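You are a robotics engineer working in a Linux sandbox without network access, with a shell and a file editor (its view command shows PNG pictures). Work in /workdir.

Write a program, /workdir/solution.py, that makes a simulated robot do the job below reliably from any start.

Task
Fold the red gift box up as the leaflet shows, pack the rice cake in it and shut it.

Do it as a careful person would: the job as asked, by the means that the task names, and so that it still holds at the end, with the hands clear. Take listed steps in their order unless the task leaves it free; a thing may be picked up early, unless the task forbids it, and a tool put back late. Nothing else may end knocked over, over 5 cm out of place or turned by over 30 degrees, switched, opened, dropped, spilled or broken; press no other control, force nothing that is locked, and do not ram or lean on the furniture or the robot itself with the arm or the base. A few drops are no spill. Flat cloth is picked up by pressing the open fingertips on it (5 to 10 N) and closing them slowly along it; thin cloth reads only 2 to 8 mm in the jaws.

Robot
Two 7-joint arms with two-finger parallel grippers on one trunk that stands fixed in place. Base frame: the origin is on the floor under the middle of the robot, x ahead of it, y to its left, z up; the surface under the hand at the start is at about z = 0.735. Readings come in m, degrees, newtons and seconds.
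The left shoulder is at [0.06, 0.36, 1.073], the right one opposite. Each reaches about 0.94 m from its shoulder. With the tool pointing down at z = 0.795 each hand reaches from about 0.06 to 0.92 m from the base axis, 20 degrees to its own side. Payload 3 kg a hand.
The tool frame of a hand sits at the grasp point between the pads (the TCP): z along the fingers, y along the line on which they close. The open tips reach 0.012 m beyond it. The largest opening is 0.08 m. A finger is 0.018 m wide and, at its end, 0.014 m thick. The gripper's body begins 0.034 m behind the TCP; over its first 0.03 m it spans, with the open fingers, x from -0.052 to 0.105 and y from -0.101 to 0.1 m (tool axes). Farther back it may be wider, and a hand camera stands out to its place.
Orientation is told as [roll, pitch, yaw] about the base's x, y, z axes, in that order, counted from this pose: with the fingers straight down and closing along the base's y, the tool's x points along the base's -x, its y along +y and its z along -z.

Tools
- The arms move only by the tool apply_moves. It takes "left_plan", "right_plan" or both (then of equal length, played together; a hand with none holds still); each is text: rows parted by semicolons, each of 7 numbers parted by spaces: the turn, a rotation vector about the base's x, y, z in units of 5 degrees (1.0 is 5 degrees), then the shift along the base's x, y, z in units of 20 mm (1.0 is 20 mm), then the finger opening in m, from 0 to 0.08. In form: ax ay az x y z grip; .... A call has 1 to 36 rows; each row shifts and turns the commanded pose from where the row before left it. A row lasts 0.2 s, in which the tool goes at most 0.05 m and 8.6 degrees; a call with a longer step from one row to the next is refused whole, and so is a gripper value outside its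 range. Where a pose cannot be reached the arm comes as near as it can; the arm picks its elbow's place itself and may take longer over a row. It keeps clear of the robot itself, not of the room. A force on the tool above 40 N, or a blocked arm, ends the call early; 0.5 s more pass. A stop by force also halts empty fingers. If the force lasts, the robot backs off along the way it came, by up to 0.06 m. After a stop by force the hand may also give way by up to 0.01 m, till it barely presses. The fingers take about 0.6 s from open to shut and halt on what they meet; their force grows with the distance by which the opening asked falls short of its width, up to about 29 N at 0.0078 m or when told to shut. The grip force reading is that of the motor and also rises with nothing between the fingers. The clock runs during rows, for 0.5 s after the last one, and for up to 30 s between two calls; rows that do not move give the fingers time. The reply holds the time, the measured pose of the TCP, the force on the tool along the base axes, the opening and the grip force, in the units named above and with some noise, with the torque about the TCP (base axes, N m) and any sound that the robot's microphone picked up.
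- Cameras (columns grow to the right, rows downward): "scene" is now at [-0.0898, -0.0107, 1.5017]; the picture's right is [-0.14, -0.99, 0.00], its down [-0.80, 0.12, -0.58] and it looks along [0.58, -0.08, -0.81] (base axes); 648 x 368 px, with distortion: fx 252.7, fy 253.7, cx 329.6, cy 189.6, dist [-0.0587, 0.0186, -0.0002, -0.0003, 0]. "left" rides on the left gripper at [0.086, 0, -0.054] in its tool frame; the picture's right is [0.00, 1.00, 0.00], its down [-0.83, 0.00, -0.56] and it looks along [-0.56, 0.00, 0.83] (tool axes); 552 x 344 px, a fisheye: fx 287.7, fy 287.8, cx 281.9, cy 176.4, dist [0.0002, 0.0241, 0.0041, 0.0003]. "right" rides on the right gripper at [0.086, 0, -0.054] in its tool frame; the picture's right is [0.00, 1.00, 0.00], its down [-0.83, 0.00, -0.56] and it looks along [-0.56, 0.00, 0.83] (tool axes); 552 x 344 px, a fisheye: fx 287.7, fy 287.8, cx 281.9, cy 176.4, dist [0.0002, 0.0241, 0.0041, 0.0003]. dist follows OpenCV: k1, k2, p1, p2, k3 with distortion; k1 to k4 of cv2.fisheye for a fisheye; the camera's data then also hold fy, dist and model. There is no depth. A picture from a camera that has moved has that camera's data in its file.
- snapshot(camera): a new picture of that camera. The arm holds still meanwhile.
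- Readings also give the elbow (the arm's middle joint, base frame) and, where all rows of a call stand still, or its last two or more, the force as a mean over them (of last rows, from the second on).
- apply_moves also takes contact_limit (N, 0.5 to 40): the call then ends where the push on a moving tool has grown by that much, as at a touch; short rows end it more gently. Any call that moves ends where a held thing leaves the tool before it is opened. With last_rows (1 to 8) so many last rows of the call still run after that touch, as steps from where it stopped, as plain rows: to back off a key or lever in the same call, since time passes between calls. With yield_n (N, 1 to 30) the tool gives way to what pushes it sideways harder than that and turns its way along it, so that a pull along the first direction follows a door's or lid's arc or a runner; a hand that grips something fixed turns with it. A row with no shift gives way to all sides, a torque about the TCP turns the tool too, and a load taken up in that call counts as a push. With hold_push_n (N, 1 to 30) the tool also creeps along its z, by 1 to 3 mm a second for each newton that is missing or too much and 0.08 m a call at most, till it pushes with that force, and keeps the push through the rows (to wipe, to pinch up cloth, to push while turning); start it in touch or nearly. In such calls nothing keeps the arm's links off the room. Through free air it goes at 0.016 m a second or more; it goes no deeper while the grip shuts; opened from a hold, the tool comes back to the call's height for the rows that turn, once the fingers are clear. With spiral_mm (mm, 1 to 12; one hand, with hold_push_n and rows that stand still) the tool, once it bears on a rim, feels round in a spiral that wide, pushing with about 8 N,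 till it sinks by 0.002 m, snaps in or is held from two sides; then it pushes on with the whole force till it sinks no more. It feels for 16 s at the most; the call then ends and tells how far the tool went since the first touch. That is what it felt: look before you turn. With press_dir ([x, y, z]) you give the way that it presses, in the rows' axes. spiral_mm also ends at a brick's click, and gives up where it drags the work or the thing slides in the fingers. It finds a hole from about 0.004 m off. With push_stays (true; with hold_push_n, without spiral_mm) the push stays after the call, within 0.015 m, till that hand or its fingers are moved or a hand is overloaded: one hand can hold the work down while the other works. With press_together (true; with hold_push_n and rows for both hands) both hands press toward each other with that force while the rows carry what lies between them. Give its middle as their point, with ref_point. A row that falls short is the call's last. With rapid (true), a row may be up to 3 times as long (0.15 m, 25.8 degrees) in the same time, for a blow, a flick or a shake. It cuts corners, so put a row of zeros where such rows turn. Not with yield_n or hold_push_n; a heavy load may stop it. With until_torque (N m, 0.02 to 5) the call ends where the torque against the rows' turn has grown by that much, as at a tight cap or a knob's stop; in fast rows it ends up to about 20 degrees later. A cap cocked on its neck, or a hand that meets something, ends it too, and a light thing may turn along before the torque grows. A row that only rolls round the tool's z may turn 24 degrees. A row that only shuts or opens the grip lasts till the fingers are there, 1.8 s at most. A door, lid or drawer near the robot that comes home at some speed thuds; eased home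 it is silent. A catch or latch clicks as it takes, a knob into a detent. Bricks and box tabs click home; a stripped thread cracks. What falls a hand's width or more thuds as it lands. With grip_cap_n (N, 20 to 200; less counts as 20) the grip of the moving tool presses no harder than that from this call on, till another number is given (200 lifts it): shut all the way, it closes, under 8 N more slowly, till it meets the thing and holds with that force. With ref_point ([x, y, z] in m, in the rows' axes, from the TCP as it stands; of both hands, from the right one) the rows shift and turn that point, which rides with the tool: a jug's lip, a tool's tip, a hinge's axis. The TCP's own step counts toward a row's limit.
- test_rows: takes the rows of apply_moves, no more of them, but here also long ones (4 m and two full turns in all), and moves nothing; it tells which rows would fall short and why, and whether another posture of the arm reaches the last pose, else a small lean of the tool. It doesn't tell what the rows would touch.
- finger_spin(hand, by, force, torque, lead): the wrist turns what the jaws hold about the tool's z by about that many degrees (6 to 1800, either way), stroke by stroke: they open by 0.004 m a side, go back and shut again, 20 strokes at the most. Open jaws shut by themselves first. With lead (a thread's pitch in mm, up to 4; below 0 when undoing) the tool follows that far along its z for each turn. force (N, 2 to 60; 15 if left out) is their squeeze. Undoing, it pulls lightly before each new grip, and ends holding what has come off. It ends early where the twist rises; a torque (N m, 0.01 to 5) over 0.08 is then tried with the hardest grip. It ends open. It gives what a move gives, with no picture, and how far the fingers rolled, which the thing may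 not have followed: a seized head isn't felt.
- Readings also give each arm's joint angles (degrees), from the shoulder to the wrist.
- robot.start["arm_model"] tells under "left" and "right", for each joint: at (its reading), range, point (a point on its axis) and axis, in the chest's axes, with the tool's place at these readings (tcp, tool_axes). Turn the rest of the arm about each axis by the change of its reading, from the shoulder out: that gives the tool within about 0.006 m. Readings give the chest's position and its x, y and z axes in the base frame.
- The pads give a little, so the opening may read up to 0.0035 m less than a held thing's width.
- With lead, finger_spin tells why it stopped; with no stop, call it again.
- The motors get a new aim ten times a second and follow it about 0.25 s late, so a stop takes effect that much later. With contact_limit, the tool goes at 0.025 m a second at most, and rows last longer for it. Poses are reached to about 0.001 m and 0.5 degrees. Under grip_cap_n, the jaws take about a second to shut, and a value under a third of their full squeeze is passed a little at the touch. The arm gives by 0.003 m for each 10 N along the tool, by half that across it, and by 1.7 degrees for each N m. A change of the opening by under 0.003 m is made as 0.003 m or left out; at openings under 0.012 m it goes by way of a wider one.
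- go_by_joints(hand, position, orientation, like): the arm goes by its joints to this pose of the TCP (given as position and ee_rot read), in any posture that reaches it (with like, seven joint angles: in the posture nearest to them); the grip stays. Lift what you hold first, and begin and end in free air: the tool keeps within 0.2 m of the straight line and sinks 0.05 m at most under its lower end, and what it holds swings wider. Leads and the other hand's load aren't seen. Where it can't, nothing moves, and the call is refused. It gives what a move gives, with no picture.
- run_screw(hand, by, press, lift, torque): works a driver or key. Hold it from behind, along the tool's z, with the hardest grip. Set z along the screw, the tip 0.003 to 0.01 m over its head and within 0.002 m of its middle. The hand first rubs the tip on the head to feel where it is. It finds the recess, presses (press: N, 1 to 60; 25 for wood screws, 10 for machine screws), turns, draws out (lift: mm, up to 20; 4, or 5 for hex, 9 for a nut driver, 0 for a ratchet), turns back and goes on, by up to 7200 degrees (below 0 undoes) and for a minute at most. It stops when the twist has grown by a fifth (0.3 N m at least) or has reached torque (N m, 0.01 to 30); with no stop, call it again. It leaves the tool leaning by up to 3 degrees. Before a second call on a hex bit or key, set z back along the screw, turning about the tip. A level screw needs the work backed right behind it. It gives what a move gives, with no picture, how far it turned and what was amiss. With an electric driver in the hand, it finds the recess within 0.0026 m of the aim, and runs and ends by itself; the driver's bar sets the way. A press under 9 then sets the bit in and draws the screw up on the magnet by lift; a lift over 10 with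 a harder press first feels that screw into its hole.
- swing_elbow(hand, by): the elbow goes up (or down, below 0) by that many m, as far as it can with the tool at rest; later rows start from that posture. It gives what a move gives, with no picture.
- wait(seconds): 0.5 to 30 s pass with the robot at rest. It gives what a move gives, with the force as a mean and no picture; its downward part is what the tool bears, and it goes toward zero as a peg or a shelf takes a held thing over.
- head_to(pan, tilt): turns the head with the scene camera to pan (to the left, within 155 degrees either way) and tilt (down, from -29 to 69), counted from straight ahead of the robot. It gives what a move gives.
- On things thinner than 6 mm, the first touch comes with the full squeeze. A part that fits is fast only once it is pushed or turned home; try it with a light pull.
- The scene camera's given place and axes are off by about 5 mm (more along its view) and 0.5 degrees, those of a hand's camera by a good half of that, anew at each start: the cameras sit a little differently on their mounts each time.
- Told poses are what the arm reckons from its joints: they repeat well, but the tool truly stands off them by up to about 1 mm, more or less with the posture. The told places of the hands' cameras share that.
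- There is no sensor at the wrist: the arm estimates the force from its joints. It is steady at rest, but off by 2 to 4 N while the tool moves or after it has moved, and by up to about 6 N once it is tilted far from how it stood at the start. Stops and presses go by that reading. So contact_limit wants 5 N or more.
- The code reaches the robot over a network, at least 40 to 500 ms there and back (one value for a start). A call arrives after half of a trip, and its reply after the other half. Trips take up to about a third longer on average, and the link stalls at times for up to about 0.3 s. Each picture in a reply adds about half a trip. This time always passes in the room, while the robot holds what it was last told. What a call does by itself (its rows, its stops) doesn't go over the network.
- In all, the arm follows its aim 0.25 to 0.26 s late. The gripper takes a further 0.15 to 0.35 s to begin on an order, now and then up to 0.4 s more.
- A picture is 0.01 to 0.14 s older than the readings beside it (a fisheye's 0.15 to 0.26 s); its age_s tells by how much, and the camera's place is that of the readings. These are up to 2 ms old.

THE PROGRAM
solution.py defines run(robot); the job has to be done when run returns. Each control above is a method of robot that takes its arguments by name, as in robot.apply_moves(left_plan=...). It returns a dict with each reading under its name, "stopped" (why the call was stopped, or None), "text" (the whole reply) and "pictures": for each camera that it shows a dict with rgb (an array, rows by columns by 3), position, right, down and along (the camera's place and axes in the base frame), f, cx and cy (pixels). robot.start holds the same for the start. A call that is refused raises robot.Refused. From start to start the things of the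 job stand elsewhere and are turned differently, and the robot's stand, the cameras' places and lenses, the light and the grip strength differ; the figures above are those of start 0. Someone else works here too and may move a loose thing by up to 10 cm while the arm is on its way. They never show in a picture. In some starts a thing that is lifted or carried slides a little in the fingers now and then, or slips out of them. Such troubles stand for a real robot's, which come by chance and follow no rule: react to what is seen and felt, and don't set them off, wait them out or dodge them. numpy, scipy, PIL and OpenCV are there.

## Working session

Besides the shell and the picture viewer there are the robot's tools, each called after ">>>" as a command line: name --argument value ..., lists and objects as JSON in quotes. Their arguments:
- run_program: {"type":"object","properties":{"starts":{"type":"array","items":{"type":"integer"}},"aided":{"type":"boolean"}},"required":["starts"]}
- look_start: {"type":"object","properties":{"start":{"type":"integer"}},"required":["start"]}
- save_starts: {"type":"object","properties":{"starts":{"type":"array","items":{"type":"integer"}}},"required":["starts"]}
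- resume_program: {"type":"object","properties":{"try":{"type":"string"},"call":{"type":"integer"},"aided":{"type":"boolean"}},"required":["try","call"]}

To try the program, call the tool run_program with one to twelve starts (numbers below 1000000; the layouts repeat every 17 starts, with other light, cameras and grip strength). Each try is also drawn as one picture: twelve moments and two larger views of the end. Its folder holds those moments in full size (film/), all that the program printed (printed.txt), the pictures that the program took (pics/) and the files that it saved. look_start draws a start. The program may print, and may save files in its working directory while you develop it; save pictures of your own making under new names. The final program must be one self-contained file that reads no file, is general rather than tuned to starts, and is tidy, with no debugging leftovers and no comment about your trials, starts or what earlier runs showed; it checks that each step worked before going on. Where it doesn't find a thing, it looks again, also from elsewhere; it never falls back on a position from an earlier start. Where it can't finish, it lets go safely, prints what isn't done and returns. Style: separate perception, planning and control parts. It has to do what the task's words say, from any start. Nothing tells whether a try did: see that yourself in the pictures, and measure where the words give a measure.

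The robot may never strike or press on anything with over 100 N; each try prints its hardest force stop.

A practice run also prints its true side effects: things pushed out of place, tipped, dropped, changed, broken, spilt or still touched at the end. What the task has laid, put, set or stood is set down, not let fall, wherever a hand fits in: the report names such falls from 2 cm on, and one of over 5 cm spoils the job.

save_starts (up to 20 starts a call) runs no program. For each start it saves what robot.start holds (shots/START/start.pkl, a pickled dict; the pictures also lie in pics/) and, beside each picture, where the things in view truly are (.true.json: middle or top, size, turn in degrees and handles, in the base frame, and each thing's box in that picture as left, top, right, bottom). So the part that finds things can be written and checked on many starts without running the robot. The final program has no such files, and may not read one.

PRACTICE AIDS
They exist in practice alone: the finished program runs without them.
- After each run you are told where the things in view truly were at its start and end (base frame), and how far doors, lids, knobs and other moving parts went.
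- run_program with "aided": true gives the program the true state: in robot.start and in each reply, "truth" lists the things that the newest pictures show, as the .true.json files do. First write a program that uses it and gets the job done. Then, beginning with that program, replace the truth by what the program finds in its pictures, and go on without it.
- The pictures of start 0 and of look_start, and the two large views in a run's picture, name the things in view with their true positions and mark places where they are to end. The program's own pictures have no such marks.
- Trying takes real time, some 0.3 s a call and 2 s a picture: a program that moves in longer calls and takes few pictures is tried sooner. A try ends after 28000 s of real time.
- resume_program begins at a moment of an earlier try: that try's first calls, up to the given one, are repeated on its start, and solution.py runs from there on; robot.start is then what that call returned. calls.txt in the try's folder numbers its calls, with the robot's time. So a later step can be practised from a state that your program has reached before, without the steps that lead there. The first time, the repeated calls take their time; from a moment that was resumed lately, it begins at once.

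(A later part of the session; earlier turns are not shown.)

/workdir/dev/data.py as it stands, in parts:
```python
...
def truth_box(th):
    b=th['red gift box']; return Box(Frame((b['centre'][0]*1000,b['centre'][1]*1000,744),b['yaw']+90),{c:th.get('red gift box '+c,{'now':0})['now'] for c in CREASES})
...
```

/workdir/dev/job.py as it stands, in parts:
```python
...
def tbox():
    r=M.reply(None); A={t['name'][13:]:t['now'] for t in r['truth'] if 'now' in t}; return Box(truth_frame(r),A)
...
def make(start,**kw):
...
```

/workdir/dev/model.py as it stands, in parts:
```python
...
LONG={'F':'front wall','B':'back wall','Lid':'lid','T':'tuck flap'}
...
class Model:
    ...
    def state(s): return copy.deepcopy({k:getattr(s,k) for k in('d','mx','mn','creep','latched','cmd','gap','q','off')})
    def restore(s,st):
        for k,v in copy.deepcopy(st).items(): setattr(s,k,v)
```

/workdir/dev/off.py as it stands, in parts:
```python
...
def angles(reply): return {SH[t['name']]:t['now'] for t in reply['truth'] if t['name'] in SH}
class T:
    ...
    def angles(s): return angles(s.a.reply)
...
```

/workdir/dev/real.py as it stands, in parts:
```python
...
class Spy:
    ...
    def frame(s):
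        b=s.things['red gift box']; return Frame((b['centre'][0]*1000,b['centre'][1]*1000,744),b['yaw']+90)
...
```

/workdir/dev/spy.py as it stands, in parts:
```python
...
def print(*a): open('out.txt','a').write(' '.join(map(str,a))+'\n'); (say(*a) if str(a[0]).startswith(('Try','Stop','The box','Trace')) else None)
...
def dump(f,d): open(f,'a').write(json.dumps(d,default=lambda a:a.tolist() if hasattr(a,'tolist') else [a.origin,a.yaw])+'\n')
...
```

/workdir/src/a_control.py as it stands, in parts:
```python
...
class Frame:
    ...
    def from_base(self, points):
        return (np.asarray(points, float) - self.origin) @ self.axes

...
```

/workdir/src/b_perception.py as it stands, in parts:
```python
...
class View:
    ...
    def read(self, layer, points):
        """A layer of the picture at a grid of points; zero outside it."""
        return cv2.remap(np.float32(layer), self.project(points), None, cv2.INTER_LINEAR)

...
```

```bash
cd /workdir; cat runs/036_start0/out.txt | cut -c1-330; echo; cat runs/036_start7/out.txt | cut -c1-330; cat dev/off.py
```

```text
7 survey t=12 d[-4. -2.] y1 t0 |  | l[0. 0. 0.] g75.9/0 r[-0. -1.  0.] g75.9/0 HOP
11 survey t=16 d[-4. -2.] y1 t0 |  | l[ 1. -1.  2.] g75.9/0 r[ 1. -0.  0.] g75.9/0 
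    calibrate 14 [-0.  0.  0.] [ 1. -1.  0. -2.  4. -4.] [ 2. -0. -3.  1.  1.  1.] [ 1. -2.  5. -3.  2. -2.]
    cake 14 [488.  82. 765.] t0 err [-1. -0. -2. -0.] 
16 over_cake t=22 d[ 0. -0.] y-0 t0 |  | l[-1. -0.  0.] g72.0/0 r[ 0.  1. -0.] g75.9/0 HOP
    cake 19 [488.  82. 765.] t0 err [-1.  0. -0.  0.] 
20 over_cake t=25 d[ 0. -0.] y-0 t0 |  | l[-1.  0.  2.] g72.0/0 r[ 1. -1.  0.] g75.9/0 
    cake 23 [488.  82. 765.] t0 err [ 0.  2. -6.  2.] 
24 over_cake t=28 d[ 0. -0.] y-0 t0 |  | l[ 0. -0.  2.] g72.0/0 r[ 0. -0.  0.] g75.9/0 
25 astride_cake t=30 d[ 0. -0.] y-0 t0 |  | l[-1. -1.  1.] g72.0/0 r[ 0. -1. -1.] g75.9/0 
    cake 28 [488.  82. 765.] t0 err [-1.  4. -3.  7.] 
29 lift_cake t=34 d[ 0. -0.] y-0 t0 |  | l[-0.  0. -3.] g36.4/7 r[ 1. -1. -1.] g75.9/0 
30 set_cake_down t=39 d[ 0. -0.] y-0 t0 |  | l[-1. -0.  1.] g60.3/0 r[ 1. -0. -1.] g75.9/0 
31 over_cake t=41 d[ 0. -0.] y-0 t0 |  | l[-1. -1.  1.] g72.3/0 r[ 0. -0. -0.] g75.9/0 
    cake 34 [591. 155. 756.] t0 err [-2. -1. -0.  0.] 
35 survey t=45 d[ 0. -0.] y-0 t0 |  | l[ 1. -1.  1.] g76.4/0 r[ 0. -1. -1.] g75.9/0 
37 slide_forward t=55 d[-47.  -5.] y-1 t0 |  | l[-1. -0.  1.] g4.7/0 r[-0.  0. -1.] g4.4/0 HOP right hand out of reach, approached as far as the arm can: row 23 (row 23: the arm can't take that pose from this posture; short by 0.02 m and 2.0 degrees) TROUBLE a hand fell short
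Trying to slide the blank over the board's edge: a hand fell short.
38 draw_back t=56 d[-47.  -5.] y-1 t0 |  | l[ 0. -1.  1.] g4.7/0 r[-0. -0. -1.] g4.4/0 right hand out of reach, approached as far as the arm can: row 1 (row 1: joint 4 at its end (1 is at the shoulder); short by 0.019 m and 0.0 degrees) TROUBLE a hand fell short
Trying to ease the back crease: a hand fell short.
39 draw_back t=58 d[-47.  -5.] y-1 t0 |  | l[-0.  0.  1.] g4.7/0 r[ 0.  0. -1.] g4.4/0 
    look 42 2.8s guess[47.  6.  1.] got[ 0.  0. -0.]  
43 press_blank t=66 d[-0. -0.] y0 t0 |  | l[-0. -1.  2.] g4.7/0 r[-6. -2. 29.] g75.7/0 
44 ease_back_crease t=73 d[2. 1.] y-1 t3 | B=3 | l[-1. -1.  3.] g23.9/0 r[-3. -1. 28.] g75.7/0 
46 press_blank+leave_front_edge t=77 d[2. 1.] y-1 t0 | B=12 | l[-1. -0.  3.] g23.9/0 r[1. 0. 4.] g75.4/0 STOP stopped in row 8 (right hand): the force on the tool passed its limit at 40 N (the readings are from after the STOP stopped in row 8 (right hand): the force on the tool passed its limit at 43 N (the readings are from aft
Trying to ease the back crease: stopped in row 8 (right hand): the force on the tool passed its limit at 43 N (the readings are from after the stop); the commanded pose is now the measured one.
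47 draw_back t=79 d[3. 1.] y-1 t12 |  | l[-0. -1.  2.] g23.9/0 r[ 0. -0.  1.] g75.7/0 
    look 50 2.0s guess[-3. -1.  1.] got[-0.  1.  0.] F+24 B-14 ASSIST
51 press_blank t=84 d[0. 0.] y0 t12 | ro=2 | l[ 0. -1.  3.] g23.9/0 r[-6. -2. 24.] g75.4/0 
52 ease_back_crease t=89 d[0. 0.] y0 t3 | B=3 | l[ 0. -0.  3.] g23.9/0 r[-5.  3. 25.] g75.4/0 
54 press_blank+leave_front_edge t=94 d[-0.  1.] y0 t0 | B=12 ro=-0 | l[-3. -1.  2.] g23.9/0 r[1. 1. 8.] g75.7/0 STOP stopped in row 10 (right hand): the force on the tool passed its limit at 40 N (the readings are from after th STOP stopped in row 4 (right hand): the force on the tool passed its limit at 42 N (the readings are f
Trying to ease the back crease: stopped in row 4 (right hand): the force on the tool passed its limit at 42 N (the readings are from after the stop); the commanded pose is now the measured one.
55 draw_back t=95 d[1. 1.] y0 t13 |  | l[-1. -1.  2.] g23.9/0 r[1. 1. 1.] g75.7/0 
    look 58 3.1s guess[-1. -1.  0.] got[-0.  1.  0.] F+24 B-14 ASSIST
Stopped: could not ease the back crease. Not done: front and back wall, ears and outer walls, inner walls, opening the lid, packing the rice cake, lid wings and tuck flap, shutting the lid.
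59  t=101 d[0. 0.] y0 t13 |  | l[-1. -1.  2.] g23.9/0 r[0. 1. 2.] g75.7/0 
60 draw_back t=102 d[0. 0.] y0 t13 |  | l[-0. -2.  2.] g23.9/0 r[ 1. -1.  1.] g75.7/0 
61 draw_back t=103 d[0. 0.] y0 t13 |  | l[-1. -1.  3.] g23.9/0 r[ 1. -1.  1.] g75.7/0 

7 survey t=12 d[ 3. -0.] y2 t0 |  | l[ 1.  1. -0.] g75.9/0 r[-0. -1.  1.] g75.9/0 HOP
11 survey t=16 d[ 3. -0.] y2 t0 |  | l[-1.  1.  0.] g75.9/0 r[-1.  0. -0.] g75.9/0 
    calibrate 14 [-1. -1. -0.] [ 1. -0.  1. -0.  1. -0.] [-0. -1.  9.  0.  2.  2.] [-1. -0.  0. -1. -2.  0.]
    cake 14 [569. 121. 765.] t0 err [ 1. -3. -0. -0.] 
15 over_cake t=20 d[1. 1.] y0 t0 |  | l[-1. -1.  0.] g72.0/0 r[-1. -0.  1.] g75.9/0 
    cake 18 [569. 121. 765.] t0 err [ 1. -3. -0. -1.] 
19 over_cake t=22 d[1. 1.] y0 t0 |  | l[-1.  1.  1.] g72.0/0 r[ 0. -1.  0.] g75.9/0 
    cake 22 [569. 121. 765.] t0 err [ 0. -2. -1. -0.] 
23 over_cake t=23 d[1. 1.] y0 t0 |  | l[-0.  1.  1.] g72.0/0 r[ 0.  0. -0.] g75.9/0 
24 astride_cake t=25 d[1. 1.] y0 t0 |  | l[-1.  2.  1.] g72.0/0 r[ 0. -1.  0.] g75.9/0 
    cake 27 [569. 121. 765.] t0 err [ 0. -3. -0.  1.] 
28 lift_cake t=28 d[1. 1.] y0 t0 |  | l[-0. -0. -4.] g36.1/9 r[ 0. -1.  0.] g75.9/0 
29 set_cake_down t=34 d[1. 1.] y0 t0 |  | l[-1.  0. -1.] g60.3/0 r[-0.  1.  1.] g75.9/0 
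30 over_cake t=35 d[1. 1.] y0 t0 |  | l[-0.  0. -1.] g72.3/0 r[ 1. -1. -0.] g75.9/0 
    cake 33 [598. 369. 756.] t0 err [ 1. -2. -0. -1.] 
34 survey t=38 d[1. 1.] y0 t0 |  | l[-1.  1.  1.] g76.2/0 r[ 0. -1.  0.] g75.9/0 
35 slide_forward t=44 d[-47.  -4.] y-1 t0 |  | l[0. 1. 0.] g4.4/0 r[ 0. -0.  1.] g4.2/0 
    look 38 0.5s guess[-1.  4.  1.] got[-1. -1. -1.]  
39 reach_over_blank~ t=49 d[1. 1.] y1 t0 |  | l[1. 1. 0.] g76.4/0 r[-1.  1.  2.] g24.2/0 
40 press_blank~ t=50 d[ 2. -0.] y1 t0 |  | l[-1.  6. 17.] g76.4/0 r[-1.  0.  1.] g24.2/0 
41 ease_back_crease~ t=55 d[ 4. -2.] y1 t2 | B=2 | l[ 0.  4. 16.] g76.4/0 r[-1.  0.  2.] g24.2/0 
42 press_blank+leave_front_edge~ t=58 d[ 2. -2.] y2 t0 | B=11 | l[-0.  6. 22.] g76.4/0 r[-1. -0.  0.] g24.2/0 
    look 45 1.6s guess[ 2.  2. -2.] got[-1. -1. -1.]  
46 fold_front_wall~ t=66 d[ 5. -0.] y2 t0 | F=64 | l[ 2.  3. 20.] g76.4/0 r[-0.  0.  0.] g24.2/0 
    look 49 1.2s guess[-3.  0. -2.] got[-2. -1. -0.]  
50 hold_side_flap~ t=71 d[1. 2.] y0 t0 |  | l[ 1.  1. 20.] g76.4/0 r[-4.  2. 13.] g45.8/0 
54 fold_back_wall~ t=78 d[2. 1.] y0 t0 |  | l[-0.  0. -0.] g76.4/0 r[-2.  0. 13.] g45.8/0 HOP HOP left hand out of reach, approached as far as the arm can: row 3 (row 3: the arm is stretched; short by 0.017 m and 0.0 degrees) TROUBLE a hand fell short
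Trying to fold the back wall: a hand fell short.
55 draw_back t=79 d[2. 1.] y0 t0 |  | l[ 0. -0. -0.] g76.4/0 r[-1.  0. 13.] g45.8/0 
    look 58 3.0s guess[-2. -1. -0.] got[ 0.  0. -1.] F+8 ASSIST
59 hold_side_flap~ t=85 d[-0. -1.] y0 t0 |  | l[-0.  1. -1.] g76.4/0 r[-6.  4. 28.] g45.8/0 
63 fold_back_wall~ t=92 d[ 1. -2.] y0 t0 |  | l[-0.  0.  1.] g76.4/0 r[-5.  3. 27.] g45.8/0 HOP HOP left hand out of reach, approached as far as the arm can: row 3 (row 3: the arm is stretched; short by 0.019 m and 0.0 degrees) TROUBLE a hand fell short
Trying to fold the back wall: a hand fell short.
64 draw_back t=93 d[ 1. -2.] y0 t0 |  | l[ 1.  0. -1.] g76.4/0 r[-5.  3. 28.] g45.8/0 
    look 67 2.4s guess[-1.  2.  0.] got[ 1.  1. -1.] F+8 ASSIST
69 hold_side_flap~ t=100 d[0. 1.] y0 t0 |  | l[ 1.  1. -0.] g76.4/0 r[-3.  0. 16.] g46.0/0 STOP stopped in row 9 (right hand): the force on the tool passed its limit at 41 N (the readings are from after the
71 fold_back_wall~ t=102 d[0. 1.] y0 t0 |  | l[ 1.  1. -0.] g76.4/0 r[-3.  0. 16.] g46.0/0 HOP left hand out of reach, approached as far as the arm can: row 1 (row 1: the arm is stretched; short by 0.035 m and 0.0 degrees) TROUBLE a hand fell short
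Trying to fold the back wall: a hand fell short.
72 draw_back t=103 d[0. 1.] y0 t0 |  | l[ 0.  1. -1.] g76.4/0 r[-3.  0. 16.] g46.0/0 left hand out of reach, approached as far as the arm can: row 3 (row 3: the arm is stretched; short by 0.02 m and 0.0 degrees) TROUBLE a hand fell short
Stopped: a hand fell short. Not done: front and back wall, ears and outer walls, inner walls, opening the lid, packing the rice cake, lid wings and tuck flap, shutting the lid.
73  t=104 d[0. 1.] y0 t0 |  | l[ 0.  1. -1.] g76.4/0 r[-2.  0. 16.] g46.0/0 
75 draw_back t=106 d[1. 1.] y0 t13 |  | l[0. 0. 0.] g76.4/0 r[-1. -2.  1.] g46.0/0 HOP left hand out of reach, approached as far as the arm can: row 2 (row 2: the arm is stretched; short by 0.02 m and 0.0 degrees) TROUBLE a hand fell short
import sys,time,pickle,os; sys.path.insert(0,'/workdir/dev')
from model import Model,LONG
import numpy as np
np.set_printoptions(precision=0,suppress=True,linewidth=200)
for f in sorted(os.listdir('/workdir/src')):
    if f.endswith('.py'): exec(compile(open('/workdir/src/'+f).read(),f,'exec'))
SH={'red gift box '+v:k for k,v in LONG.items()}
def truth_frame(reply):
    b=[t for t in reply['truth'] if t['name']=='red gift box'][0]
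    return Frame((b['centre'][0]*1000,b['centre'][1]*1000,744),b['yaw']+90)
def angles(reply): return {SH[t['name']]:t['now'] for t in reply['truth'] if t['name'] in SH}
class T:
    def __init__(s,start,verbose=True,**kw):
        s.r=Model(start,**kw); s.a=Arms(s.r); s.f0=s.f=truth_frame(s.a.reply); s.pics=[]; s.verbose=verbose; s.start=start; s.flags={}; s.tot={}; s.errs=''
        def wrap(am):
            def w(**k):
                r=am(**k)
                for k,v in s.r.log.items(): s.acc[k]=(min if k[0]=='!' and 'reach' not in k else max)(s.acc.get(k,v),v)
                return r
            return w
        s.r.apply_moves=wrap(s.r.apply_moves); s.r.go_by_joints=wrap(s.r.go_by_joints); s.r.swing_elbow=wrap(s.r.swing_elbow); s.acc={}
    def now(s,f): return s.a.aimed(f)
    def angles(s): return angles(s.a.reply)
    def cake(s): return [t for t in s.a.reply['truth'] if t['name']=='rice cake'][0]
    def loc(s): s.f=truth_frame(s.a.reply)
    def do(s,plan,*args,side=1,film=None,views=((90,8),(35,35)),each=False,**kw):
        f=s.f.mirrored(side); beats=plan(s.now(f),*args) if 'now' in plan.__code__.co_varnames[:1] else plan(*args)
        cuts=list(range(len(beats)+1)) if each is True else [0,*(each or []),len(beats)]
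        for i,j in zip(cuts,cuts[1:]):
            bs=beats[i:j]
            was=s.acc; A0=angles(s.a.reply); s.acc={}; s.r.film=bool(film); s.r.frames=[]; err=''
            try: s.a.play(f,bs,**{**kw,'later':beats[j:]+list(kw.get('later',[]))})
            except Trouble as e: err=' TROUBLE '+str(e)
            g=truth_frame(s.a.reply); A=angles(s.a.reply); s.errs+=' STOP'*bool(err); s.tot={k:max(s.tot.get(k,0),s.acc.get(k,0)) for k in {*s.tot,*s.acc}}
            s.flags[plan.__name__+str(side)]=' '.join('%s=%.0f'%kv for kv in sorted(s.acc.items()) if kv[0][0] in '!H')+err
            if s.verbose: print('%s%s t=%.0f d%s y%.1f t%d | %s | %s%s'%(plan.__name__,'.%d'%i if each else '',s.a.reply['time_s'],s.f.from_base(g.origin)[:2],g.yaw-s.f.yaw,s.a.reply['truth'][0]['tilt'],' '.join('%s=%.0f'%kv for kv in A.items() if abs(kv[1]-A0[kv[0]])>1.5),' '.join('%s=%.0f'%kv for kv in sorted(s.acc.items()) if kv[0][0] in '!H' or kv[1]>0.5 and (re.search('[LR](tip|sha|bod|bla|cam|sta|l7)|cake',kv[0]) or kv[1]>6) and not(kv[0] in was and abs(was[kv[0]]-kv[1])<5 and kv[1]>1)),err))
            if film and s.r.frames:
                F=s.r.frames
                for k in (np.linspace(0,len(F)-1,film+1)[1:] if isinstance(film,int) else [min(k,len(F)-1) for k in film]):
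                    im=np.vstack([s.r.view(F[int(k)],*v,W=330,H=260,scale=750) for v in views]); cv2.putText(im,'%s %d'%(plan.__name__[:12],k),(2,12),0,0.45,(0,0,0)); s.pics.append(im)
    def sheet(s,n=5,name='a'):
        P=s.pics+[s.pics[0]*0]*(-len(s.pics)%n); cv2.imwrite('/workdir/dev/%s.png'%name,np.vstack([np.hstack(P[i:i+n]) for i in range(0,len(P),n)])); s.pics=[]
    def save(s,n): pickle.dump((s.r.state(),s.a.aim,s.a.reply,s.f.origin,s.f.yaw),open('/tmp/st_%s_%d.pkl'%(n,s.start),'wb'))
    def load(s,n):
        st,s.a.aim,s.a.reply,o,y=pickle.load(open('/tmp/st_%s_%d.pkl'%(n,s.start),'rb')); s.r.restore(st); s.f=Frame(o,y)
    def snap(s,*c): pass
    def mu(s,m):
        for i,n in enumerate(s.r.gn):
            if n[1:4] in('tip','pad','sha'): s.r.m.geom_friction[i,0]=m
    def sweep(s,state,fn,keys,errs=((0,0),(3,0),(-3,0),(0,3),(0,-3)),mus=(0.6,1.5),watch=''):
        out=[]
        for m in mus:
            line=[]
            for e in errs:
                s.load(state); s.mu(m); f0=s.f; s.f=s.f.moved(*e); v=s.verbose; s.verbose=False; s.tot={}; s.errs=''; fn(); s.verbose=v
                g=truth_frame(s.a.reply); A=angles(s.a.reply)
                big=max([(v,k) for k,v in s.tot.items() if k[0]!='!' and re.search(watch,k)] or [(0,'')])
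                line.append('%s d%s t%d %s=%.0f%s'%(','.join('%.0f'%A[k] for k in keys.split()),f0.from_base(g.origin)[:2],s.a.reply['truth'][0]['tilt'],big[1],big[0],s.errs))
            print('  mu',m,' | '.join(line))
import re
```

```bash
cd /workdir; for s in 2 4 6 9 11 12 13; do echo "== $s"; awk '/take_side_wall/{p=1} p' runs/036_start$s/out.txt | grep -v "^[0-9]* park\|leave_side" | cut -c1-215; done
```

```text
== 2
171 take_side_wall t=360 d[-0. -1.] y0 t1 |  | l[ 0.  2. -1.] g9.6/42 r[ 2. -1. -0.] g2.9/41 HOP
172 let_go_lid~ t=362 d[-1. -1.] y0 t0 | Lid=-11 | l[ 1. -2. -0.] g9.6/41 r[ 1.  1. -0.] g39.8/0 
    look 175 1.0s guess[ 1.  1. -0.] got[ 1. -0. -0.]  
178 fold_wing t=377 d[-1.  0.] y0 t0 | Lid=-19 rw=72 | l[ 2. -0. -0.] g9.6/42 r[ 1. -0.  0.] g59.8/0 HOP
    look 181 0.7s guess[ 1. -0. -0.] got[ 0.  0. -1.]  
    look 186 0.8s guess[ 0.  0. -1.] got[-0.  1. -0.]  
188 take_wings+wings_in+crease_lid t=400 d[-10.   2.] y1 t0 | Lid=32 lw=86 rw=86 | l[ 1.  2. -1.] g34.6/0 r[ 2. -0.  0.] g34.8/0 
    look 191 0.7s guess[ 6. -2. -1.] got[ 1.  0. -0.]  
192 hold_wall_top~ t=408 d[4. 1.] y2 t0 | Lid=41 | l[ 2.  2. -0.] g34.6/0 r[-4. -4. 22.] g40.0/1 
195 take_ridge+lower_lid+tuck_in+press_lid~ t=425 d[4. 1.] y2 t0 | Lid=92 T=88 lw=89 rw=89 | l[-0. -1.  2.] g30.9/0 r[ 5. -3. 19.] g39.3/0 STOP stopped in row 13 (left hand): the held thing left the tool; the comman
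    look 200 1.5s guess[ 2. -2. -1.] gotNone  ASSIST
The box is folded, packed and shut.
== 4
172 take_side_wall t=342 d[-1.  2.] y-0 t0 |  | l[1. 3. 0.] g9.7/43 r[-2. -2.  0.] g2.7/43 HOP
173 let_go_lid~ t=343 d[-1.  2.] y-0 t0 | Lid=-11 | l[1. 3. 1.] g9.7/44 r[-0. -1.  1.] g39.7/0 
    look 176 0.9s guess[ 1. -2.  0.] got[ 1. -1. -0.]  
178 fold_wing t=356 d[-0.  1.] y0 t0 | Lid=-18 rw=71 | l[ 3.  3. -0.] g9.5/43 r[-2. -1.  1.] g59.7/0 
    look 181 1.0s guess[ 0. -1. -0.] got[ 0. -0.  0.]  
    look 186 0.9s guess[ 0. -0.  0.] got[ 1. -2.  0.]  
188 take_wings+wings_in+crease_lid t=378 d[-7.  2.] y-0 t0 | B=91 Lid=33 lw=87 rw=87 | l[ 3. -0.  0.] g34.6/0 r[-0. -1.  1.] g34.8/0 
    look 191 1.2s guess[ 3. -2.  0.] got[ 2. -1. -0.]  
192 hold_wall_top~ t=386 d[2. 1.] y1 t0 | Lid=41 | l[ 2. -0. -0.] g34.6/0 r[-4. -2. 15.] g40.0/1 
195 take_ridge+lower_lid+tuck_in+press_lid~ t=403 d[3. 2.] y1 t0 | Lid=91 T=88 lw=89 rw=89 | l[ 4.  1. -1.] g30.8/0 r[-2. -2. 18.] g40.0/1 STOP stopped in row 13 (left hand): the held thing left the tool; the comman
    look 200 1.5s guess[ 2. -2. -1.] got[ 1. -3.  0.] rt-16 
The box is folded, packed and shut.
== 6
172 take_side_wall t=296 d[2. 3.] y-2 t0 |  | l[-1.  2.  4.] g27.6/0 r[-0. -2.  5.] g2.9/31 HOP STOP stopped in row 20 (left hand): the force on the tool passed its limit at 58 N (the readings are from after the STO
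Trying to take hold of the box: stopped in row 5 (left hand): the force on the tool passed its limit at 55 N (the readings are from after the stop); the commanded pose is now the measured one.
173 draw_back t=297 d[2. 3.] y-1 t0 |  | l[ 1.  1. -1.] g28.1/0 r[ 1. -1.  5.] g2.9/31 
    look 176 1.0s guess[-2. -3.  1.] got[ 3. -0. -1.]  
177 take_side_wall t=302 d[-3.  0.] y1 t0 |  | l[-2.  3.  1.] g9.6/31 r[ 2. -1.  5.] g2.9/31 
178 let_go_lid~ t=304 d[-3.  0.] y1 t0 | Lid=-10 | l[-1.  1.  1.] g9.6/31 r[1. 2. 0.] g39.8/0 
    look 181 1.0s guess[ 3. -0. -1.] got[ 2. -1. -1.]  
184 fold_wing t=317 d[-2.  1.] y-0 t0 | Lid=-17 rw=70 | l[-0.  2.  0.] g9.6/31 r[1. 1. 1.] g59.8/0 HOP
    look 187 1.0s guess[ 2. -1.  0.] got[ 1. -1. -1.]  
    look 192 1.1s guess[ 1. -1. -1.] got[ 0. -0.  0.]  
194 take_wings+wings_in+crease_lid t=338 d[-5.  1.] y-0 t0 | Lid=32 lw=86 rw=86 | l[ 0. -2. -1.] g34.6/0 r[ 0.  0. -1.] g34.8/0 
    look 197 1.0s guess[ 1. -1.  0.] got[2. 1. 0.]  
198 hold_wall_top~ t=344 d[5. 2.] y3 t0 | Lid=41 | l[ 2. -0.  1.] g34.6/0 r[-1. -1. 18.] g39.5/0 
201 take_ridge+lower_lid+tuck_in+press_lid~ t=360 d[4. 2.] y3 t0 | Lid=92 T=88 lw=89 rw=89 | l[-0. -1.  1.] g30.9/0 r[ 0.  1. 19.] g39.8/0 STOP stopped in row 12 (left hand): the held thing left the tool; the comman
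    look 206 0.8s guess[ 1. -2. -3.] got[ 1. -0. -0.]  
The box is folded, packed and shut.
== 9
173 take_side_wall t=317 d[-1.  0.] y-0 t0 |  | l[ 1. -1.  3.] g9.5/28 r[-1. -0.  5.] g3.0/28 HOP STOP stopped in row 20 (left hand): the force on the tool passed its limit at 42 N (the readings are from after the
174 let_go_lid~ t=319 d[-1.  0.] y-0 t0 | Lid=-10 | l[ 0. -1.  3.] g9.5/29 r[-0.  0.  0.] g40.0/0 
    look 177 1.0s guess[ 1. -0.  0.] got[-0. -1.  0.]  
180 fold_wing t=334 d[1. 1.] y-0 t0 | Lid=-17 rw=71 | l[-1. -0.  4.] g9.5/30 r[-0.  1.  1.] g60.0/0 HOP
    look 183 0.9s guess[-1. -1.  0.] got[-1. -1.  0.]  
    look 188 0.8s guess[ 0. -1. -1.] got[ 0. -0. -0.]  
190 take_wings+wings_in+crease_lid t=355 d[-9.  2.] y1 t0 | Lid=32 lw=86 rw=86 | l[-1. -2. -3.] g34.5/0 r[ 1.  1. -0.] g35.0/0 
    look 193 1.1s guess[ 5. -2. -1.] got[ 1.  0. -0.]  
194 hold_wall_top~ t=362 d[4. 2.] y2 t0 | Lid=40 | l[-1. -2. -2.] g34.5/0 r[-2. -2. 19.] g40.0/0 
197 take_ridge+lower_lid+tuck_in+press_lid~ t=378 d[4. 2.] y2 t0 | Lid=92 T=88 lw=89 rw=89 | l[-1. -1. -1.] g30.2/0 r[ 2. -0. 19.] g39.5/0 STOP stopped in row 13 (left hand): the held thing left the tool; the comman
    look 202 1.6s guess[ 1. -2. -2.] gotNone  ASSIST
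The box is folded, packed and shut.
== 11
171 take_side_wall t=365 d[4. 2.] y-1 t0 | lt=86 | l[-0.  1.  6.] g28.8/0 r[ 2. -1.  4.] g2.8/35 HOP STOP stopped in row 20 (left hand): the force on the tool passed its limit at 51 N (the readings are from after th
Trying to take hold of the box: stopped in row 5 (left hand): the force on the tool passed its limit at 42 N (the readings are from after the stop); the commanded pose is now the measured one.
172 draw_back t=367 d[4. 2.] y-1 t0 |  | l[1. 0. 1.] g29.0/0 r[ 3. -0.  5.] g2.8/35 
    look 175 0.9s guess[-4. -2.  1.] got[-0. -0. -0.] T+12 
178 take_side_wall t=376 d[ 0. -1.] y0 t0 | li=92 | l[ 0. -1.  4.] g28.4/0 r[ 3. -0.  4.] g2.8/34 HOP STOP stopped in row 11 (left hand): the force on the tool passed its limit at 59 N (the readings are from after t
Trying to take hold of the box: stopped in row 5 (left hand): the force on the tool passed its limit at 56 N (the readings are from after the stop); the commanded pose is now the measured one.
179 draw_back t=377 d[ 0. -1.] y0 t0 |  | l[ 0. -1.  0.] g28.4/0 r[3. 0. 4.] g2.8/35 
    look 182 0.8s guess[-0.  1. -0.] got[ 0. -1.  0.] T+13 
184 take_side_wall t=386 d[-2. -0.] y1 t0 |  | l[1. 1. 1.] g9.6/36 r[ 3. -0.  6.] g2.8/35 STOP stopped in row 11 (left hand): the force on the tool passed its limit at 45 N (the readings are from after the
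185 let_go_lid~ t=388 d[-2. -0.] y-0 t0 | Lid=-10 | l[ 1. -1.  1.] g9.6/35 r[3. 1. 1.] g39.8/0 
    look 188 1.0s guess[2. 0. 0.] got[-0. -1.  1.] T+19 
191 fold_wing t=404 d[0. 1.] y-1 t0 | Lid=-18 rw=71 | l[1. 1. 1.] g9.6/35 r[ 2. -0.  1.] g59.8/0 HOP
    look 194 0.9s guess[-0. -1.  1.] got[-1. -1.  0.] T+19 
    look 199 0.6s guess[-1. -1.  0.] got[-0.  1.  0.] T+19 
201 take_wings+wings_in+crease_lid t=427 d[-8.  0.] y1 t0 | Lid=32 lw=86 rw=86 | l[-1. -0. -1.] g34.6/0 r[2. 1. 1.] g34.8/0 
    look 204 1.0s guess[ 4. -0. -1.] got[1. 0. 0.]  
205 hold_wall_top~ t=435 d[4. 2.] y3 t0 | Lid=41 | l[-0. -0. -1.] g34.6/0 r[-1. -3. 19.] g39.8/0 
208 take_ridge+lower_lid+tuck_in+press_lid~ t=452 d[4. 2.] y2 t0 | Lid=91 T=88 lw=89 rw=89 | l[ 1. -1. -0.] g31.0/0 r[ 2. -2. 18.] g39.6/0 STOP stopped in row 13 (left hand): the held thing left the tool; the comman
    look 213 0.8s guess[ 1. -2. -2.] got[-0.  0.  1.]  
The box is folded, packed and shut.
== 12
177 take_side_wall t=321 d[0. 0.] y-0 t0 |  | l[ 2.  0. -1.] g9.5/40 r[ 1. -2. -2.] g3.0/40 HOP
178 let_go_lid~ t=322 d[0. 0.] y-0 t0 | Lid=-10 | l[ 2. -2. -1.] g9.5/40 r[-1.  1. -1.] g39.9/0 
    look 181 1.0s guess[-0. -0.  0.] got[ 1. -2.  0.]  
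183 fold_wing t=335 d[-0.  2.] y1 t0 | Lid=-17 rw=70 | l[ 3.  0. -1.] g9.5/40 r[-0.  1. -2.] g60.0/0 
    look 186 1.1s guess[ 0. -2. -1.] got[ 0.  1. -1.]  
    look 191 0.9s guess[ 0.  1. -1.] got[ 0. -1. -1.]  
193 take_wings+wings_in+crease_lid t=355 d[-9.  7.] y-0 t0 | Lid=32 lw=86 rw=86 | l[ 1. -1.  1.] g34.6/0 r[-2.  1. -2.] g35.0/0 
    look 196 1.2s guess[ 5. -7.  0.] got[ 2. -1. -0.]  
197 hold_wall_top~ t=362 d[3. 2.] y2 t0 | Lid=41 | l[ 1. -1.  2.] g34.6/0 r[-5. -2. 21.] g39.9/0 
200 take_ridge+lower_lid+tuck_in+press_lid~ t=379 d[16.  1.] y-4 t0 | F=91 Lid=54 T=49 rw=89 | l[ 1. -2.  1.] g30.8/0 r[-4. -1. 14.] g39.5/0 STOP stopped in row 12 (left hand): the held thing left the tool; the comm
    look 205 0.6s guess[-11.  -2.   4.] got[ 1. -1. -1.] Lid+48 T+38 lt-16 ASSIST
Trying to shut the lid: it has not worked yet.
206 hold_wall_top~ t=387 d[0. 0.] y0 t0 |  | l[ 2. -1.  1.] g39.9/0 r[-6. -0. 16.] g39.5/0 
208 take_ridge+lower_lid+tuck_in+press_lid~ t=398 d[1. 0.] y-1 t0 | Lid=90 T=90 lw=89 | l[ 0. -0.  1.] g31.2/0 r[ 1. -2. 16.] g39.9/0 STOP stopped in row 35 (left hand): the held thing left the tool; the commanded p
    look 213 1.3s guess[ 4. -1.  1.] gotNone  ASSIST
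The box is folded, packed and shut.
== 13
174 take_side_wall t=313 d[ 5. -4.] y-2 t0 | F=91 | l[-1.  0.  7.] g0.0/28 r[ 2. -3.  2.] g2.9/39 HOP STOP stopped in row 20 (left hand): the force on the tool passed its limit at 59 N (the readings are from after t
Trying to take hold of the box: stopped in row 6 (left hand): the force on the tool passed its limit at 42 N (the readings are from after the stop); the commanded pose is now the measured one.
175 draw_back t=314 d[ 5. -3.] y-2 t0 |  | l[-1. -0. -1.] g0.0/28 r[ 2. -2.  2.] g2.9/39 
    look 178 1.0s guess[-5.  3.  2.] got[1. 1. 0.]  
180 take_side_wall t=320 d[-2. -1.] y-0 t0 |  | l[-1. -1.  1.] g9.5/39 r[ 1. -1.  2.] g2.9/38 HOP
181 let_go_lid~ t=323 d[-1. -0.] y-0 t0 | Lid=-9 | l[-2. -0.  1.] g9.6/39 r[ 0.  0. -3.] g39.9/0 
    look 184 1.1s guess[1. 0. 0.] got[1. 1. 1.]  
187 fold_wing t=337 d[-0. -1.] y0 t0 | Lid=-18 rw=71 | l[-0. -2.  2.] g9.6/39 r[-0.  2. -3.] g59.8/0 HOP
    look 190 0.9s guess[ 0.  1. -0.] got[ 1.  1. -0.]  
    look 195 0.6s guess[ 1.  1. -0.] got[1. 3. 0.] T+25 
198 take_wings+wings_in+crease_lid t=358 d[-11. -14.] y-2 t0 | Lid=18 rw=77 | l[-2.  0.  1.] g34.7/0 r[-1.  1. -1.] g34.9/0 HOP
    look 201 0.8s guess[ 6. 14.  2.] got[2. 1. 1.]  
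Trying to guide the wings into the box: it has not worked yet.
202 take_wings+wings_in+crease_lid t=367 d[-6. -4.] y-1 t0 | Lid=33 lw=87 rw=87 | l[-1. -1.  1.] g34.7/0 r[-0.  1. -1.] g34.9/0 
    look 205 1.1s guess[2. 4. 1.] got[1. 2. 0.] lt-12 
206 hold_wall_top~ t=374 d[2. 4.] y3 t0 | Lid=41 | l[-1. -0.  1.] g34.7/0 r[-3. -3. 16.] g39.9/0 
209 take_ridge+lower_lid+tuck_in+press_lid~ t=390 d[2. 4.] y3 t0 | Lid=91 T=88 lw=89 rw=89 | l[-1.  1.  1.] g31.0/0 r[-4. -0. 20.] g40.4/2 STOP stopped in row 12 (left hand): the held thing left the tool; the comman
    look 214 0.5s guess[ 2. -4. -3.] got[ 1.  2. -0.] lt-14 
The box is folded, packed and shut.
```

```bash
cd /workdir; cat > dev/lg3.py <<'EOF'
"""lg3.py run n0 n1: per-call truth and hand poses in the true box frame"""
exec(open('/workdir/dev/off.py').read()); exec(open('/workdir/dev/data.py').read())
run,a,b=sys.argv[1],int(sys.argv[2]),int(sys.argv[3]); keys=sys.argv[4].split(',') if len(sys.argv)>4 else ['F','B','Lid','T','lw','rw']
th={}; f0=None
for r in map(json.loads,open(run+'/log.jsonl')):
    for t in r.get('truth',[]): th[t['name']]=t
    if a<=r['n']<=b and r['call']!='snapshot':
        B=truth_box(th); f0=f0 or B.frame
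        H=' '.join('%s%s g%.1f/%.0f f%s'%(h[0],B.frame.from_base(np.array(r[h+'_position'])*1000),r[h+'_finger_gap']*1000,r[h+'_grip_force'],np.array(r[h+'_force'])@B.frame.axes) for h in HANDS)
        print(r['n'],r['call'][:5],'d%s y%.1f'%(f0.from_base(B.frame.origin)[:2],B.frame.yaw-f0.yaw),' '.join('%s=%.0f'%(k,B.angles[LONG[k]]) for k in keys),H,(r.get('stopped') or '')[:40])
EOF
for x in "2 192 195" "4 192 195" "6 198 201" "9 194 197" "11 205 208" "13 206 209" "10 209 220" "12 197 208"; do set -- $x; echo == $1; python3 dev/lg3.py runs/036_start$1 $2 $3; done
```

```text
== 2
192 apply d[0. 0.] y0.0 F=89 B=90 Lid=41 T=64 lw=88 rw=88 l[ 42. 128. 154.] g34.6/0 f[ 2.  2. -0.] r[ -15. -102.   73.] g40.0/1 f[-5. -3. 22.] 
193 apply d[0. 0.] y0.0 F=90 B=90 Lid=56 T=103 lw=88 rw=89 l[-24.  -1. 104.] g55.6/0 f[-1. -0.  3.] r[ -14. -104.   72.] g39.8/0 f[-0. -5. 18.] 
194 apply d[0. 0.] y0.0 F=90 B=91 Lid=78 T=100 lw=89 rw=89 l[-36.  -1.  85.] g30.9/0 f[ 2. -1.  2.] r[ -14. -103.   72.] g39.8/0 f[-0. -1.  6.] stopped in row 13 (left hand): the held 
195 apply d[0. 0.] y0.0 F=89 B=90 Lid=92 T=88 lw=89 rw=89 l[-26.  -2. 123.] g30.9/0 f[-0. -1.  2.] r[ -14. -103.   73.] g39.3/0 f[ 5. -3. 19.] 
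== 4
192 apply d[0. 0.] y0.0 F=89 B=90 Lid=41 T=62 lw=88 rw=88 l[ 35. 131. 154.] g34.6/0 f[ 2. -0. -0.] r[ -12. -102.   73.] g40.0/1 f[-4. -2. 15.] 
193 apply d[0. 1.] y0.0 F=90 B=90 Lid=56 T=105 lw=88 rw=89 l[-22.  -4. 106.] g55.6/1 f[0. 3. 1.] r[ -12. -104.   72.] g39.7/0 f[-2. -3. 13.] 
194 apply d[1. 1.] y0.0 F=90 B=91 Lid=79 T=99 lw=89 rw=89 l[-34.  -3.  85.] g31.1/0 f[ 2.  2. -0.] r[ -13. -104.   73.] g39.7/0 f[ 0. -2.  2.] stopped in row 13 (left hand): the held 
195 apply d[1. 1.] y0.0 F=90 B=90 Lid=91 T=88 lw=89 rw=89 l[-25.  -3. 123.] g30.8/0 f[ 4.  1. -1.] r[ -12. -104.   73.] g40.0/1 f[-2. -2. 18.] 
== 6
198 apply d[0. 0.] y0.0 F=90 B=90 Lid=41 T=64 lw=88 rw=88 l[ 36. 128. 155.] g34.6/0 f[ 2. -0.  1.] r[ -18. -103.   73.] g39.5/0 f[-1. -1. 18.] 
199 apply d[0. 0.] y0.0 F=90 B=90 Lid=56 T=101 lw=88 rw=88 l[-26.  -3. 105.] g55.6/1 f[-1.  0.  1.] r[ -18. -103.   73.] g39.8/0 f[-0. -1. 18.] 
200 apply d[-1. -0.] y0.0 F=90 B=91 Lid=76 T=102 lw=89 rw=89 l[-36.  -2.  87.] g31.2/0 f[1. 1. 1.] r[ -17. -103.   73.] g39.8/0 f[ 0. -0.  4.] stopped in row 12 (left hand): the held 
201 apply d[-1. -0.] y0.0 F=89 B=90 Lid=92 T=88 lw=89 rw=89 l[-27.  -2. 123.] g30.9/0 f[-0. -1.  1.] r[ -17. -103.   73.] g39.8/0 f[ 0.  1. 19.] 
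== 9
194 apply d[0. 0.] y0.0 F=89 B=90 Lid=40 T=64 lw=88 rw=88 l[ 41. 126. 154.] g34.5/0 f[-1. -2. -2.] r[ -15. -104.   73.] g40.0/0 f[-2. -1. 19.] 
195 apply d[0. 0.] y0.0 F=90 B=90 Lid=56 T=101 lw=88 rw=88 l[-25.  -3. 105.] g55.8/1 f[-4. -1.  4.] r[ -15. -104.   72.] g39.8/0 f[ 2. -1. 18.] 
196 apply d[0. 0.] y0.0 F=90 B=91 Lid=79 T=99 lw=89 rw=89 l[-36.  -3.  85.] g30.2/1 f[1. 0. 2.] r[ -15. -104.   73.] g39.8/0 f[ 2. -0.  4.] stopped in row 13 (left hand): the held 
197 apply d[0. 0.] y0.0 F=90 B=90 Lid=92 T=88 lw=89 rw=89 l[-26.  -2. 123.] g30.2/0 f[-1. -1. -1.] r[ -15. -103.   72.] g39.5/0 f[ 2. -0. 19.] 
== 11
205 apply d[0. 0.] y0.0 F=90 B=90 Lid=41 T=64 lw=88 rw=88 l[ 42. 127. 154.] g34.6/0 f[-0. -0. -1.] r[ -16. -103.   73.] g39.8/0 f[-1. -3. 19.] 
206 apply d[0. 0.] y0.0 F=90 B=90 Lid=57 T=100 lw=88 rw=89 l[-25.  -3. 104.] g55.8/1 f[-4.  2.  4.] r[ -16. -104.   72.] g39.8/0 f[ 1. -4. 16.] 
207 apply d[0. 0.] y-1.0 F=90 B=91 Lid=78 T=100 lw=89 rw=89 l[-36.  -3.  84.] g31.2/0 f[ 3. -1.  1.] r[ -14. -104.   73.] g39.8/0 f[ 1. -2.  4.] stopped in row 13 (left hand): the held 
208 apply d[0. 0.] y-1.0 F=90 B=90 Lid=91 T=88 lw=89 rw=89 l[-25.  -2. 123.] g31.0/0 f[ 0. -1. -0.] r[ -14. -103.   72.] g39.6/0 f[ 2. -2. 18.] 
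== 13
206 apply d[0. 0.] y0.0 F=90 B=90 Lid=41 T=62 lw=88 rw=88 l[ 38. 130. 155.] g34.7/0 f[-1.  0.  1.] r[ -16. -105.   73.] g39.9/0 f[-3. -3. 16.] 
207 apply d[0. 0.] y0.0 F=90 B=90 Lid=58 T=111 lw=88 rw=88 l[-19.  -6. 101.] g55.8/1 f[-7. -1.  2.] r[ -16. -105.   73.] g40.0/1 f[-1. -1. 16.] 
208 apply d[0. 0.] y0.0 F=90 B=91 Lid=79 T=99 lw=89 rw=89 l[-32.  -4.  84.] g31.0/0 f[-2. -0.  1.] r[ -16. -104.   73.] g39.9/0 f[ 0. -1.  2.] stopped in row 12 (left hand): the held 
209 apply d[0. 0.] y0.0 F=89 B=90 Lid=91 T=88 lw=89 rw=89 l[-25.  -4. 123.] g31.0/0 f[-1.  1.  1.] r[ -16. -104.   73.] g40.4/2 f[-4. -0. 20.] 
== 10
209 apply d[0. 0.] y0.0 F=90 B=90 Lid=41 T=60 lw=88 rw=88 l[ 41. 126. 154.] g34.6/0 f[ 1.  1. -2.] r[ -13. -103.   73.] g40.0/0 f[-3. -1. 14.] 
210 apply d[0. 0.] y0.0 F=90 B=90 Lid=59 T=99 lw=88 rw=88 l[-25.  -3. 105.] g56.2/1 f[-3. -1.  2.] r[ -13. -103.   72.] g39.6/0 f[-1. -0. 14.] 
211 apply d[14.  2.] y-7.0 F=91 B=91 Lid=75 T=60 lw=89 rw=89 l[-47. -10.  88.] g31.1/0 f[ 2. -1.  1.] r[ -13. -107.   72.] g40.0/0 f[-0. -1.  2.] stopped in row 12 (left hand): the held 
212 apply d[14.  2.] y-7.0 F=91 B=91 Lid=55 T=46 lw=88 rw=89 l[-38.  -9. 123.] g30.8/0 f[ 1. -1. -0.] r[ -13. -107.   71.] g40.0/1 f[-0. -3. 11.] 
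213 apply d[14.  2.] y-7.0 F=91 B=91 Lid=55 T=46 lw=88 rw=88 l[-38.  -9. 123.] g30.8/0 f[ 1. -0. -1.] r[   7. -250.  188.] g39.9/0 f[0. 1. 1.] 
214 apply d[14.  2.] y-7.0 F=91 B=91 Lid=46 T=46 lw=88 rw=88 l[-40. 238. 188.] g39.8/0 f[ 1. -2. -3.] r[   7. -249.  187.] g39.9/0 f[ 0. -0.  1.] 
218 apply d[14.  2.] y-7.0 F=91 B=91 Lid=45 T=46 lw=88 rw=89 l[-40. 239. 188.] g39.8/0 f[ 1. -1. -1.] r[  -7. -102.   73.] g39.8/0 f[ 0. -3. 15.] 
219 apply d[14.  2.] y-7.0 F=90 B=91 Lid=79 T=99 lw=89 rw=89 l[-30.  -1.  85.] g31.3/3 f[ 1. -2.  0.] r[  -7. -102.   73.] g39.9/0 f[-0. -2.  3.] stopped in row 33 (left hand): the held 
220 apply d[14.  2.] y-7.0 F=90 B=90 Lid=92 T=88 lw=89 rw=89 l[-22.  -1. 123.] g32.1/0 f[ 3. -1. -1.] r[  -7. -102.   73.] g39.9/0 f[-1. -2. 19.] 
== 12
197 apply d[0. 0.] y0.0 F=90 B=91 Lid=41 T=63 lw=88 rw=88 l[ 37. 124. 154.] g34.6/0 f[ 1. -1.  2.] r[ -16. -103.   73.] g39.9/0 f[-5. -2. 21.] 
198 apply d[0. 0.] y0.0 F=90 B=90 Lid=57 T=100 lw=88 rw=88 l[-25.  -4. 105.] g55.9/1 f[-4.  0.  6.] r[ -16. -103.   73.] g40.3/1 f[-4. -2. 20.] 
199 apply d[13. -1.] y-6.0 F=91 B=91 Lid=76 T=64 lw=89 rw=89 l[-46.  -7.  87.] g31.2/1 f[1. 0. 3.] r[ -17. -105.   73.] g39.9/0 f[ 1. -1.  2.] stopped in row 12 (left hand): the held 
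200 apply d[13. -1.] y-6.0 F=91 B=91 Lid=54 T=49 lw=88 rw=89 l[-39.  -5. 123.] g30.8/0 f[ 1. -2.  1.] r[ -17. -104.   73.] g39.5/0 f[-4. -1. 14.] 
201 apply d[13. -1.] y-6.0 F=91 B=91 Lid=54 T=49 lw=88 rw=88 l[-38.  -5. 123.] g30.8/0 f[ 1. -1.  1.] r[   2. -247.  188.] g39.9/0 f[-1. -1. -0.] 
202 apply d[13. -1.] y-6.0 F=91 B=91 Lid=46 T=49 lw=88 rw=88 l[-33. 243. 187.] g39.9/0 f[ 1. -0.  0.] r[   1. -246.  187.] g39.9/0 f[ 0. -0. -1.] 
206 apply d[13. -1.] y-6.0 F=91 B=91 Lid=44 T=49 lw=88 rw=89 l[-33. 243. 188.] g39.9/0 f[ 2. -1.  1.] r[  -7. -102.   73.] g39.5/0 f[-6. -0. 16.] 
207 apply d[13. -0.] y-7.0 F=90 B=91 Lid=84 T=96 lw=89 rw=89 l[-29.  -3.  82.] g31.2/0 f[-0. -2.  2.] r[  -5. -103.   73.] g39.9/0 f[ 0. -0.  0.] stopped in row 35 (left hand): the held 
208 apply d[14. -1.] y-7.0 F=90 B=91 Lid=90 T=90 lw=89 rw=89 l[-22.  -3. 123.] g31.2/0 f[ 0. -0.  1.] r[  -6. -102.   73.] g39.9/0 f[ 1. -2. 16.] 
```

```bash
cd /workdir; cat > dev/st.py <<'EOF'
"""st.py save START: runs the job offline and pickles the state before every Job method in MARKS.  exec this file for load(start,mark)"""
import sys; _main=__name__=='__main__' and len(sys.argv)>1 and sys.argv[1]=='save'
_n=__name__; __name__='x'; exec(open('/workdir/dev/job.py').read()); __name__=_n
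MARKS=['fold_long_walls','fold_back_wall','fold_ears_and_flaps','fold_double_walls','open_lid','pack_cake','fold_lid_flaps','fold_tuck','shut_lid']
def keep(j,name): pickle.dump((M.state(),j.arms.aim,j.arms.reply,j.box,j.board,j.cake),open('/tmp/job_%s_%d.pkl'%(name,START),'wb'))
def load(start,name,mu=None):
    global START; START=start
    if 'M' not in globals() or M.number!=start: make(start,seed=start); M.number=start
    j=Job(M); st,j.arms.aim,j.arms.reply,j.box,j.board,j.cake=pickle.load(open('/tmp/job_%s_%d.pkl'%(name,start),'rb')); M.restore(st); FLAGS.clear(); ACC.clear()
    if mu:
        for i,n in enumerate(M.gn):
            if n[1:4] in('tip','pad','sha'): M.m.geom_friction[i,0]=mu
    return j
def A(keys): b=tbox(); return ' '.join('%s=%.0f'%(k,b.angles[LONG[k]]) for k in keys.split())
if _main:
    def marked(n,f):
        def w(s,*a):
            if n not in SEEN: SEEN.add(n); keep(s,n)
            return f(s,*a)
        return w
    for n in MARKS: setattr(Job,n,marked(n,getattr(Job,n)))
    for START in map(int,[a for a in sys.argv[2:] if a[0]!='-']):
        SEEN=set(); run(make(START,seed=START)); print(START,A('F B Lid T'),FLAGS)
EOF
export OMP_NUM_THREADS=1 OPENBLAS_NUM_THREADS=1; (python3 dev/st.py save 10 -v > /tmp/s10.txt 2>&1 &) ; python3 dev/st.py save 6 2>&1 | tail -3; sleep 5; tail -32 /tmp/s10.txt | cut -c1-220; grep -n "def \|class " dev/model.py
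```

```text
    def keep(j,name): pickle.dump((M.state(),j.arms.aim,j.arms.reply,j.box,j.board,j.cake),open('/tmp/job_%s_%d.pkl'%(name,START),'wb'))
                      ~~~~~~~~~~~^^^^^^^^^^^^^^^^^^^^^^^^^^^^^^^^^^^^^^^^^^^^^^^^^^^^^^^^^^^^^^^^^^^^^^^^^^^^^^^^^^^^^^^^^^^^^^^^^^^^^^^
_pickle.PicklingError: Can't pickle <class 'x.Pose'>: attribute lookup Pose on x failed
survey t=11 d[0. 0.] y0.0 |  | HSl=1
survey t=14 d[0. 0.] y0.0 |  | 
over_cake t=18 d[0. 0.] y0.0 |  | 
over_cake t=19 d[0. 0.] y0.0 |  | 
over_cake t=20 d[0. 0.] y0.0 |  | 
astride_cake t=23 d[0. 0.] y0.0 |  | 
lift_cake t=25 d[0. 0.] y0.0 |  | Ltip+/core=10 Ltip-/core=10
set_cake_down t=30 d[0. 0.] y0.0 |  | Ltip+/core=11 Ltip-/core=10
over_cake t=31 d[0. 0.] y0.0 |  | 
survey t=34 d[0. 0.] y0.0 |  | 
Traceback (most recent call last):
  File "/workdir/dev/st.py", line 23, in <module>
    SEEN=set(); run(make(START,seed=START)); print(START,A('F B Lid T'),FLAGS)
                ~~~^^^^^^^^^^^^^^^^^^^^^^^^
  File "d_job.py", line 441, in run
  File "/workdir/dev/st.py", line 18, in w
    if n not in SEEN: SEEN.add(n); keep(s,n)
                                   ~~~~^^^^^
  File "/workdir/dev/st.py", line 5, in keep
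    def keep(j,name): pickle.dump((M.state(),j.arms.aim,j.arms.reply,j.box,j.board,j.cake),open('/tmp/job_%s_%d.pkl'%(name,START),'wb'))
                      ~~~~~~~~~~~^^^^^^^^^^^^^^^^^^^^^^^^^^^^^^^^^^^^^^^^^^^^^^^^^^^^^^^^^^^^^^^^^^^^^^^^^^^^^^^^^^^^^^^^^^^^^^^^^^^^^^^
_pickle.PicklingError: Can't pickle <class 'x.Pose'>: attribute lookup Pose on x failed
8:def V(a): return ' '.join('%.6f'%v for v in np.ravel(a))
9:def prism(poly,z0,z1): return [(x,y,z) for x,y in poly for z in (z0,z1)]
10:def rectp(u0,u1,v0,v1): return [(u0,v0),(u1,v0),(u1,v1),(u0,v1)]
11:def panels():
30:def cyl(r,z0,z1,n=12): return [(r*np.cos(a),r*np.sin(a),z) for a in np.arange(n)*2*np.pi/n for z in (z0,z1)]
31:def boxv(x,y,z): return [(a,b,c) for a in x for b in y for c in z]
37:def finger(s):
41:class Refused(Exception): pass
42:class Model:
44:    def __init__(s,start=0,mu=0.45,my=1.5,seed=0,noise=0.0,arms=True,imp="0.95 0.99",heavy=3,ref=0.005,muf=float(__import__('os').environ.get('MUF',1.0))):
51:        def mesh(n,v): s.mesh[n]=np.array(v,float)/1000; return n
52:        def body(n):
95:    def coords(s,h,p,R,prev):
98:    def creases(s,dt):
114:    def force(s,h):
117:    def advance(s,t,path=None,limit=None):
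137:    def pose(s,h):
139:    def capsules(s,h):
142:    def track(s):
165:    def apply_moves(s,left_plan=None,right_plan=None,contact_limit=None,**kw):
191:    def go_by_joints(s,hand,position,orientation,like):
200:    def swing_elbow(s,hand,by):
208:    def wait(s,seconds): s.log={}; s.advance(seconds); return s.reply(None)
209:    def snapshot(s,camera): s.log={}; s.d.time+=0.1; r=s.reply(None); r['pictures']={camera:{'rgb':np.zeros((4,4,3),np.uint8)}}; return r
210:    def head_to(s,**k): s.d.time+=1; return s.reply(None)
211:    def reply(s,stop):
222:    def shapes(s):
227:    def view(s,shapes,az,el,c=(0,0,.06),W=420,H=330,scale=800):
246:    def state(s): return copy.deepcopy({k:getattr(s,k) for k in('d','mx','mn','creep','latched','cmd','gap','q','off')})
247:    def restore(s,st):
```

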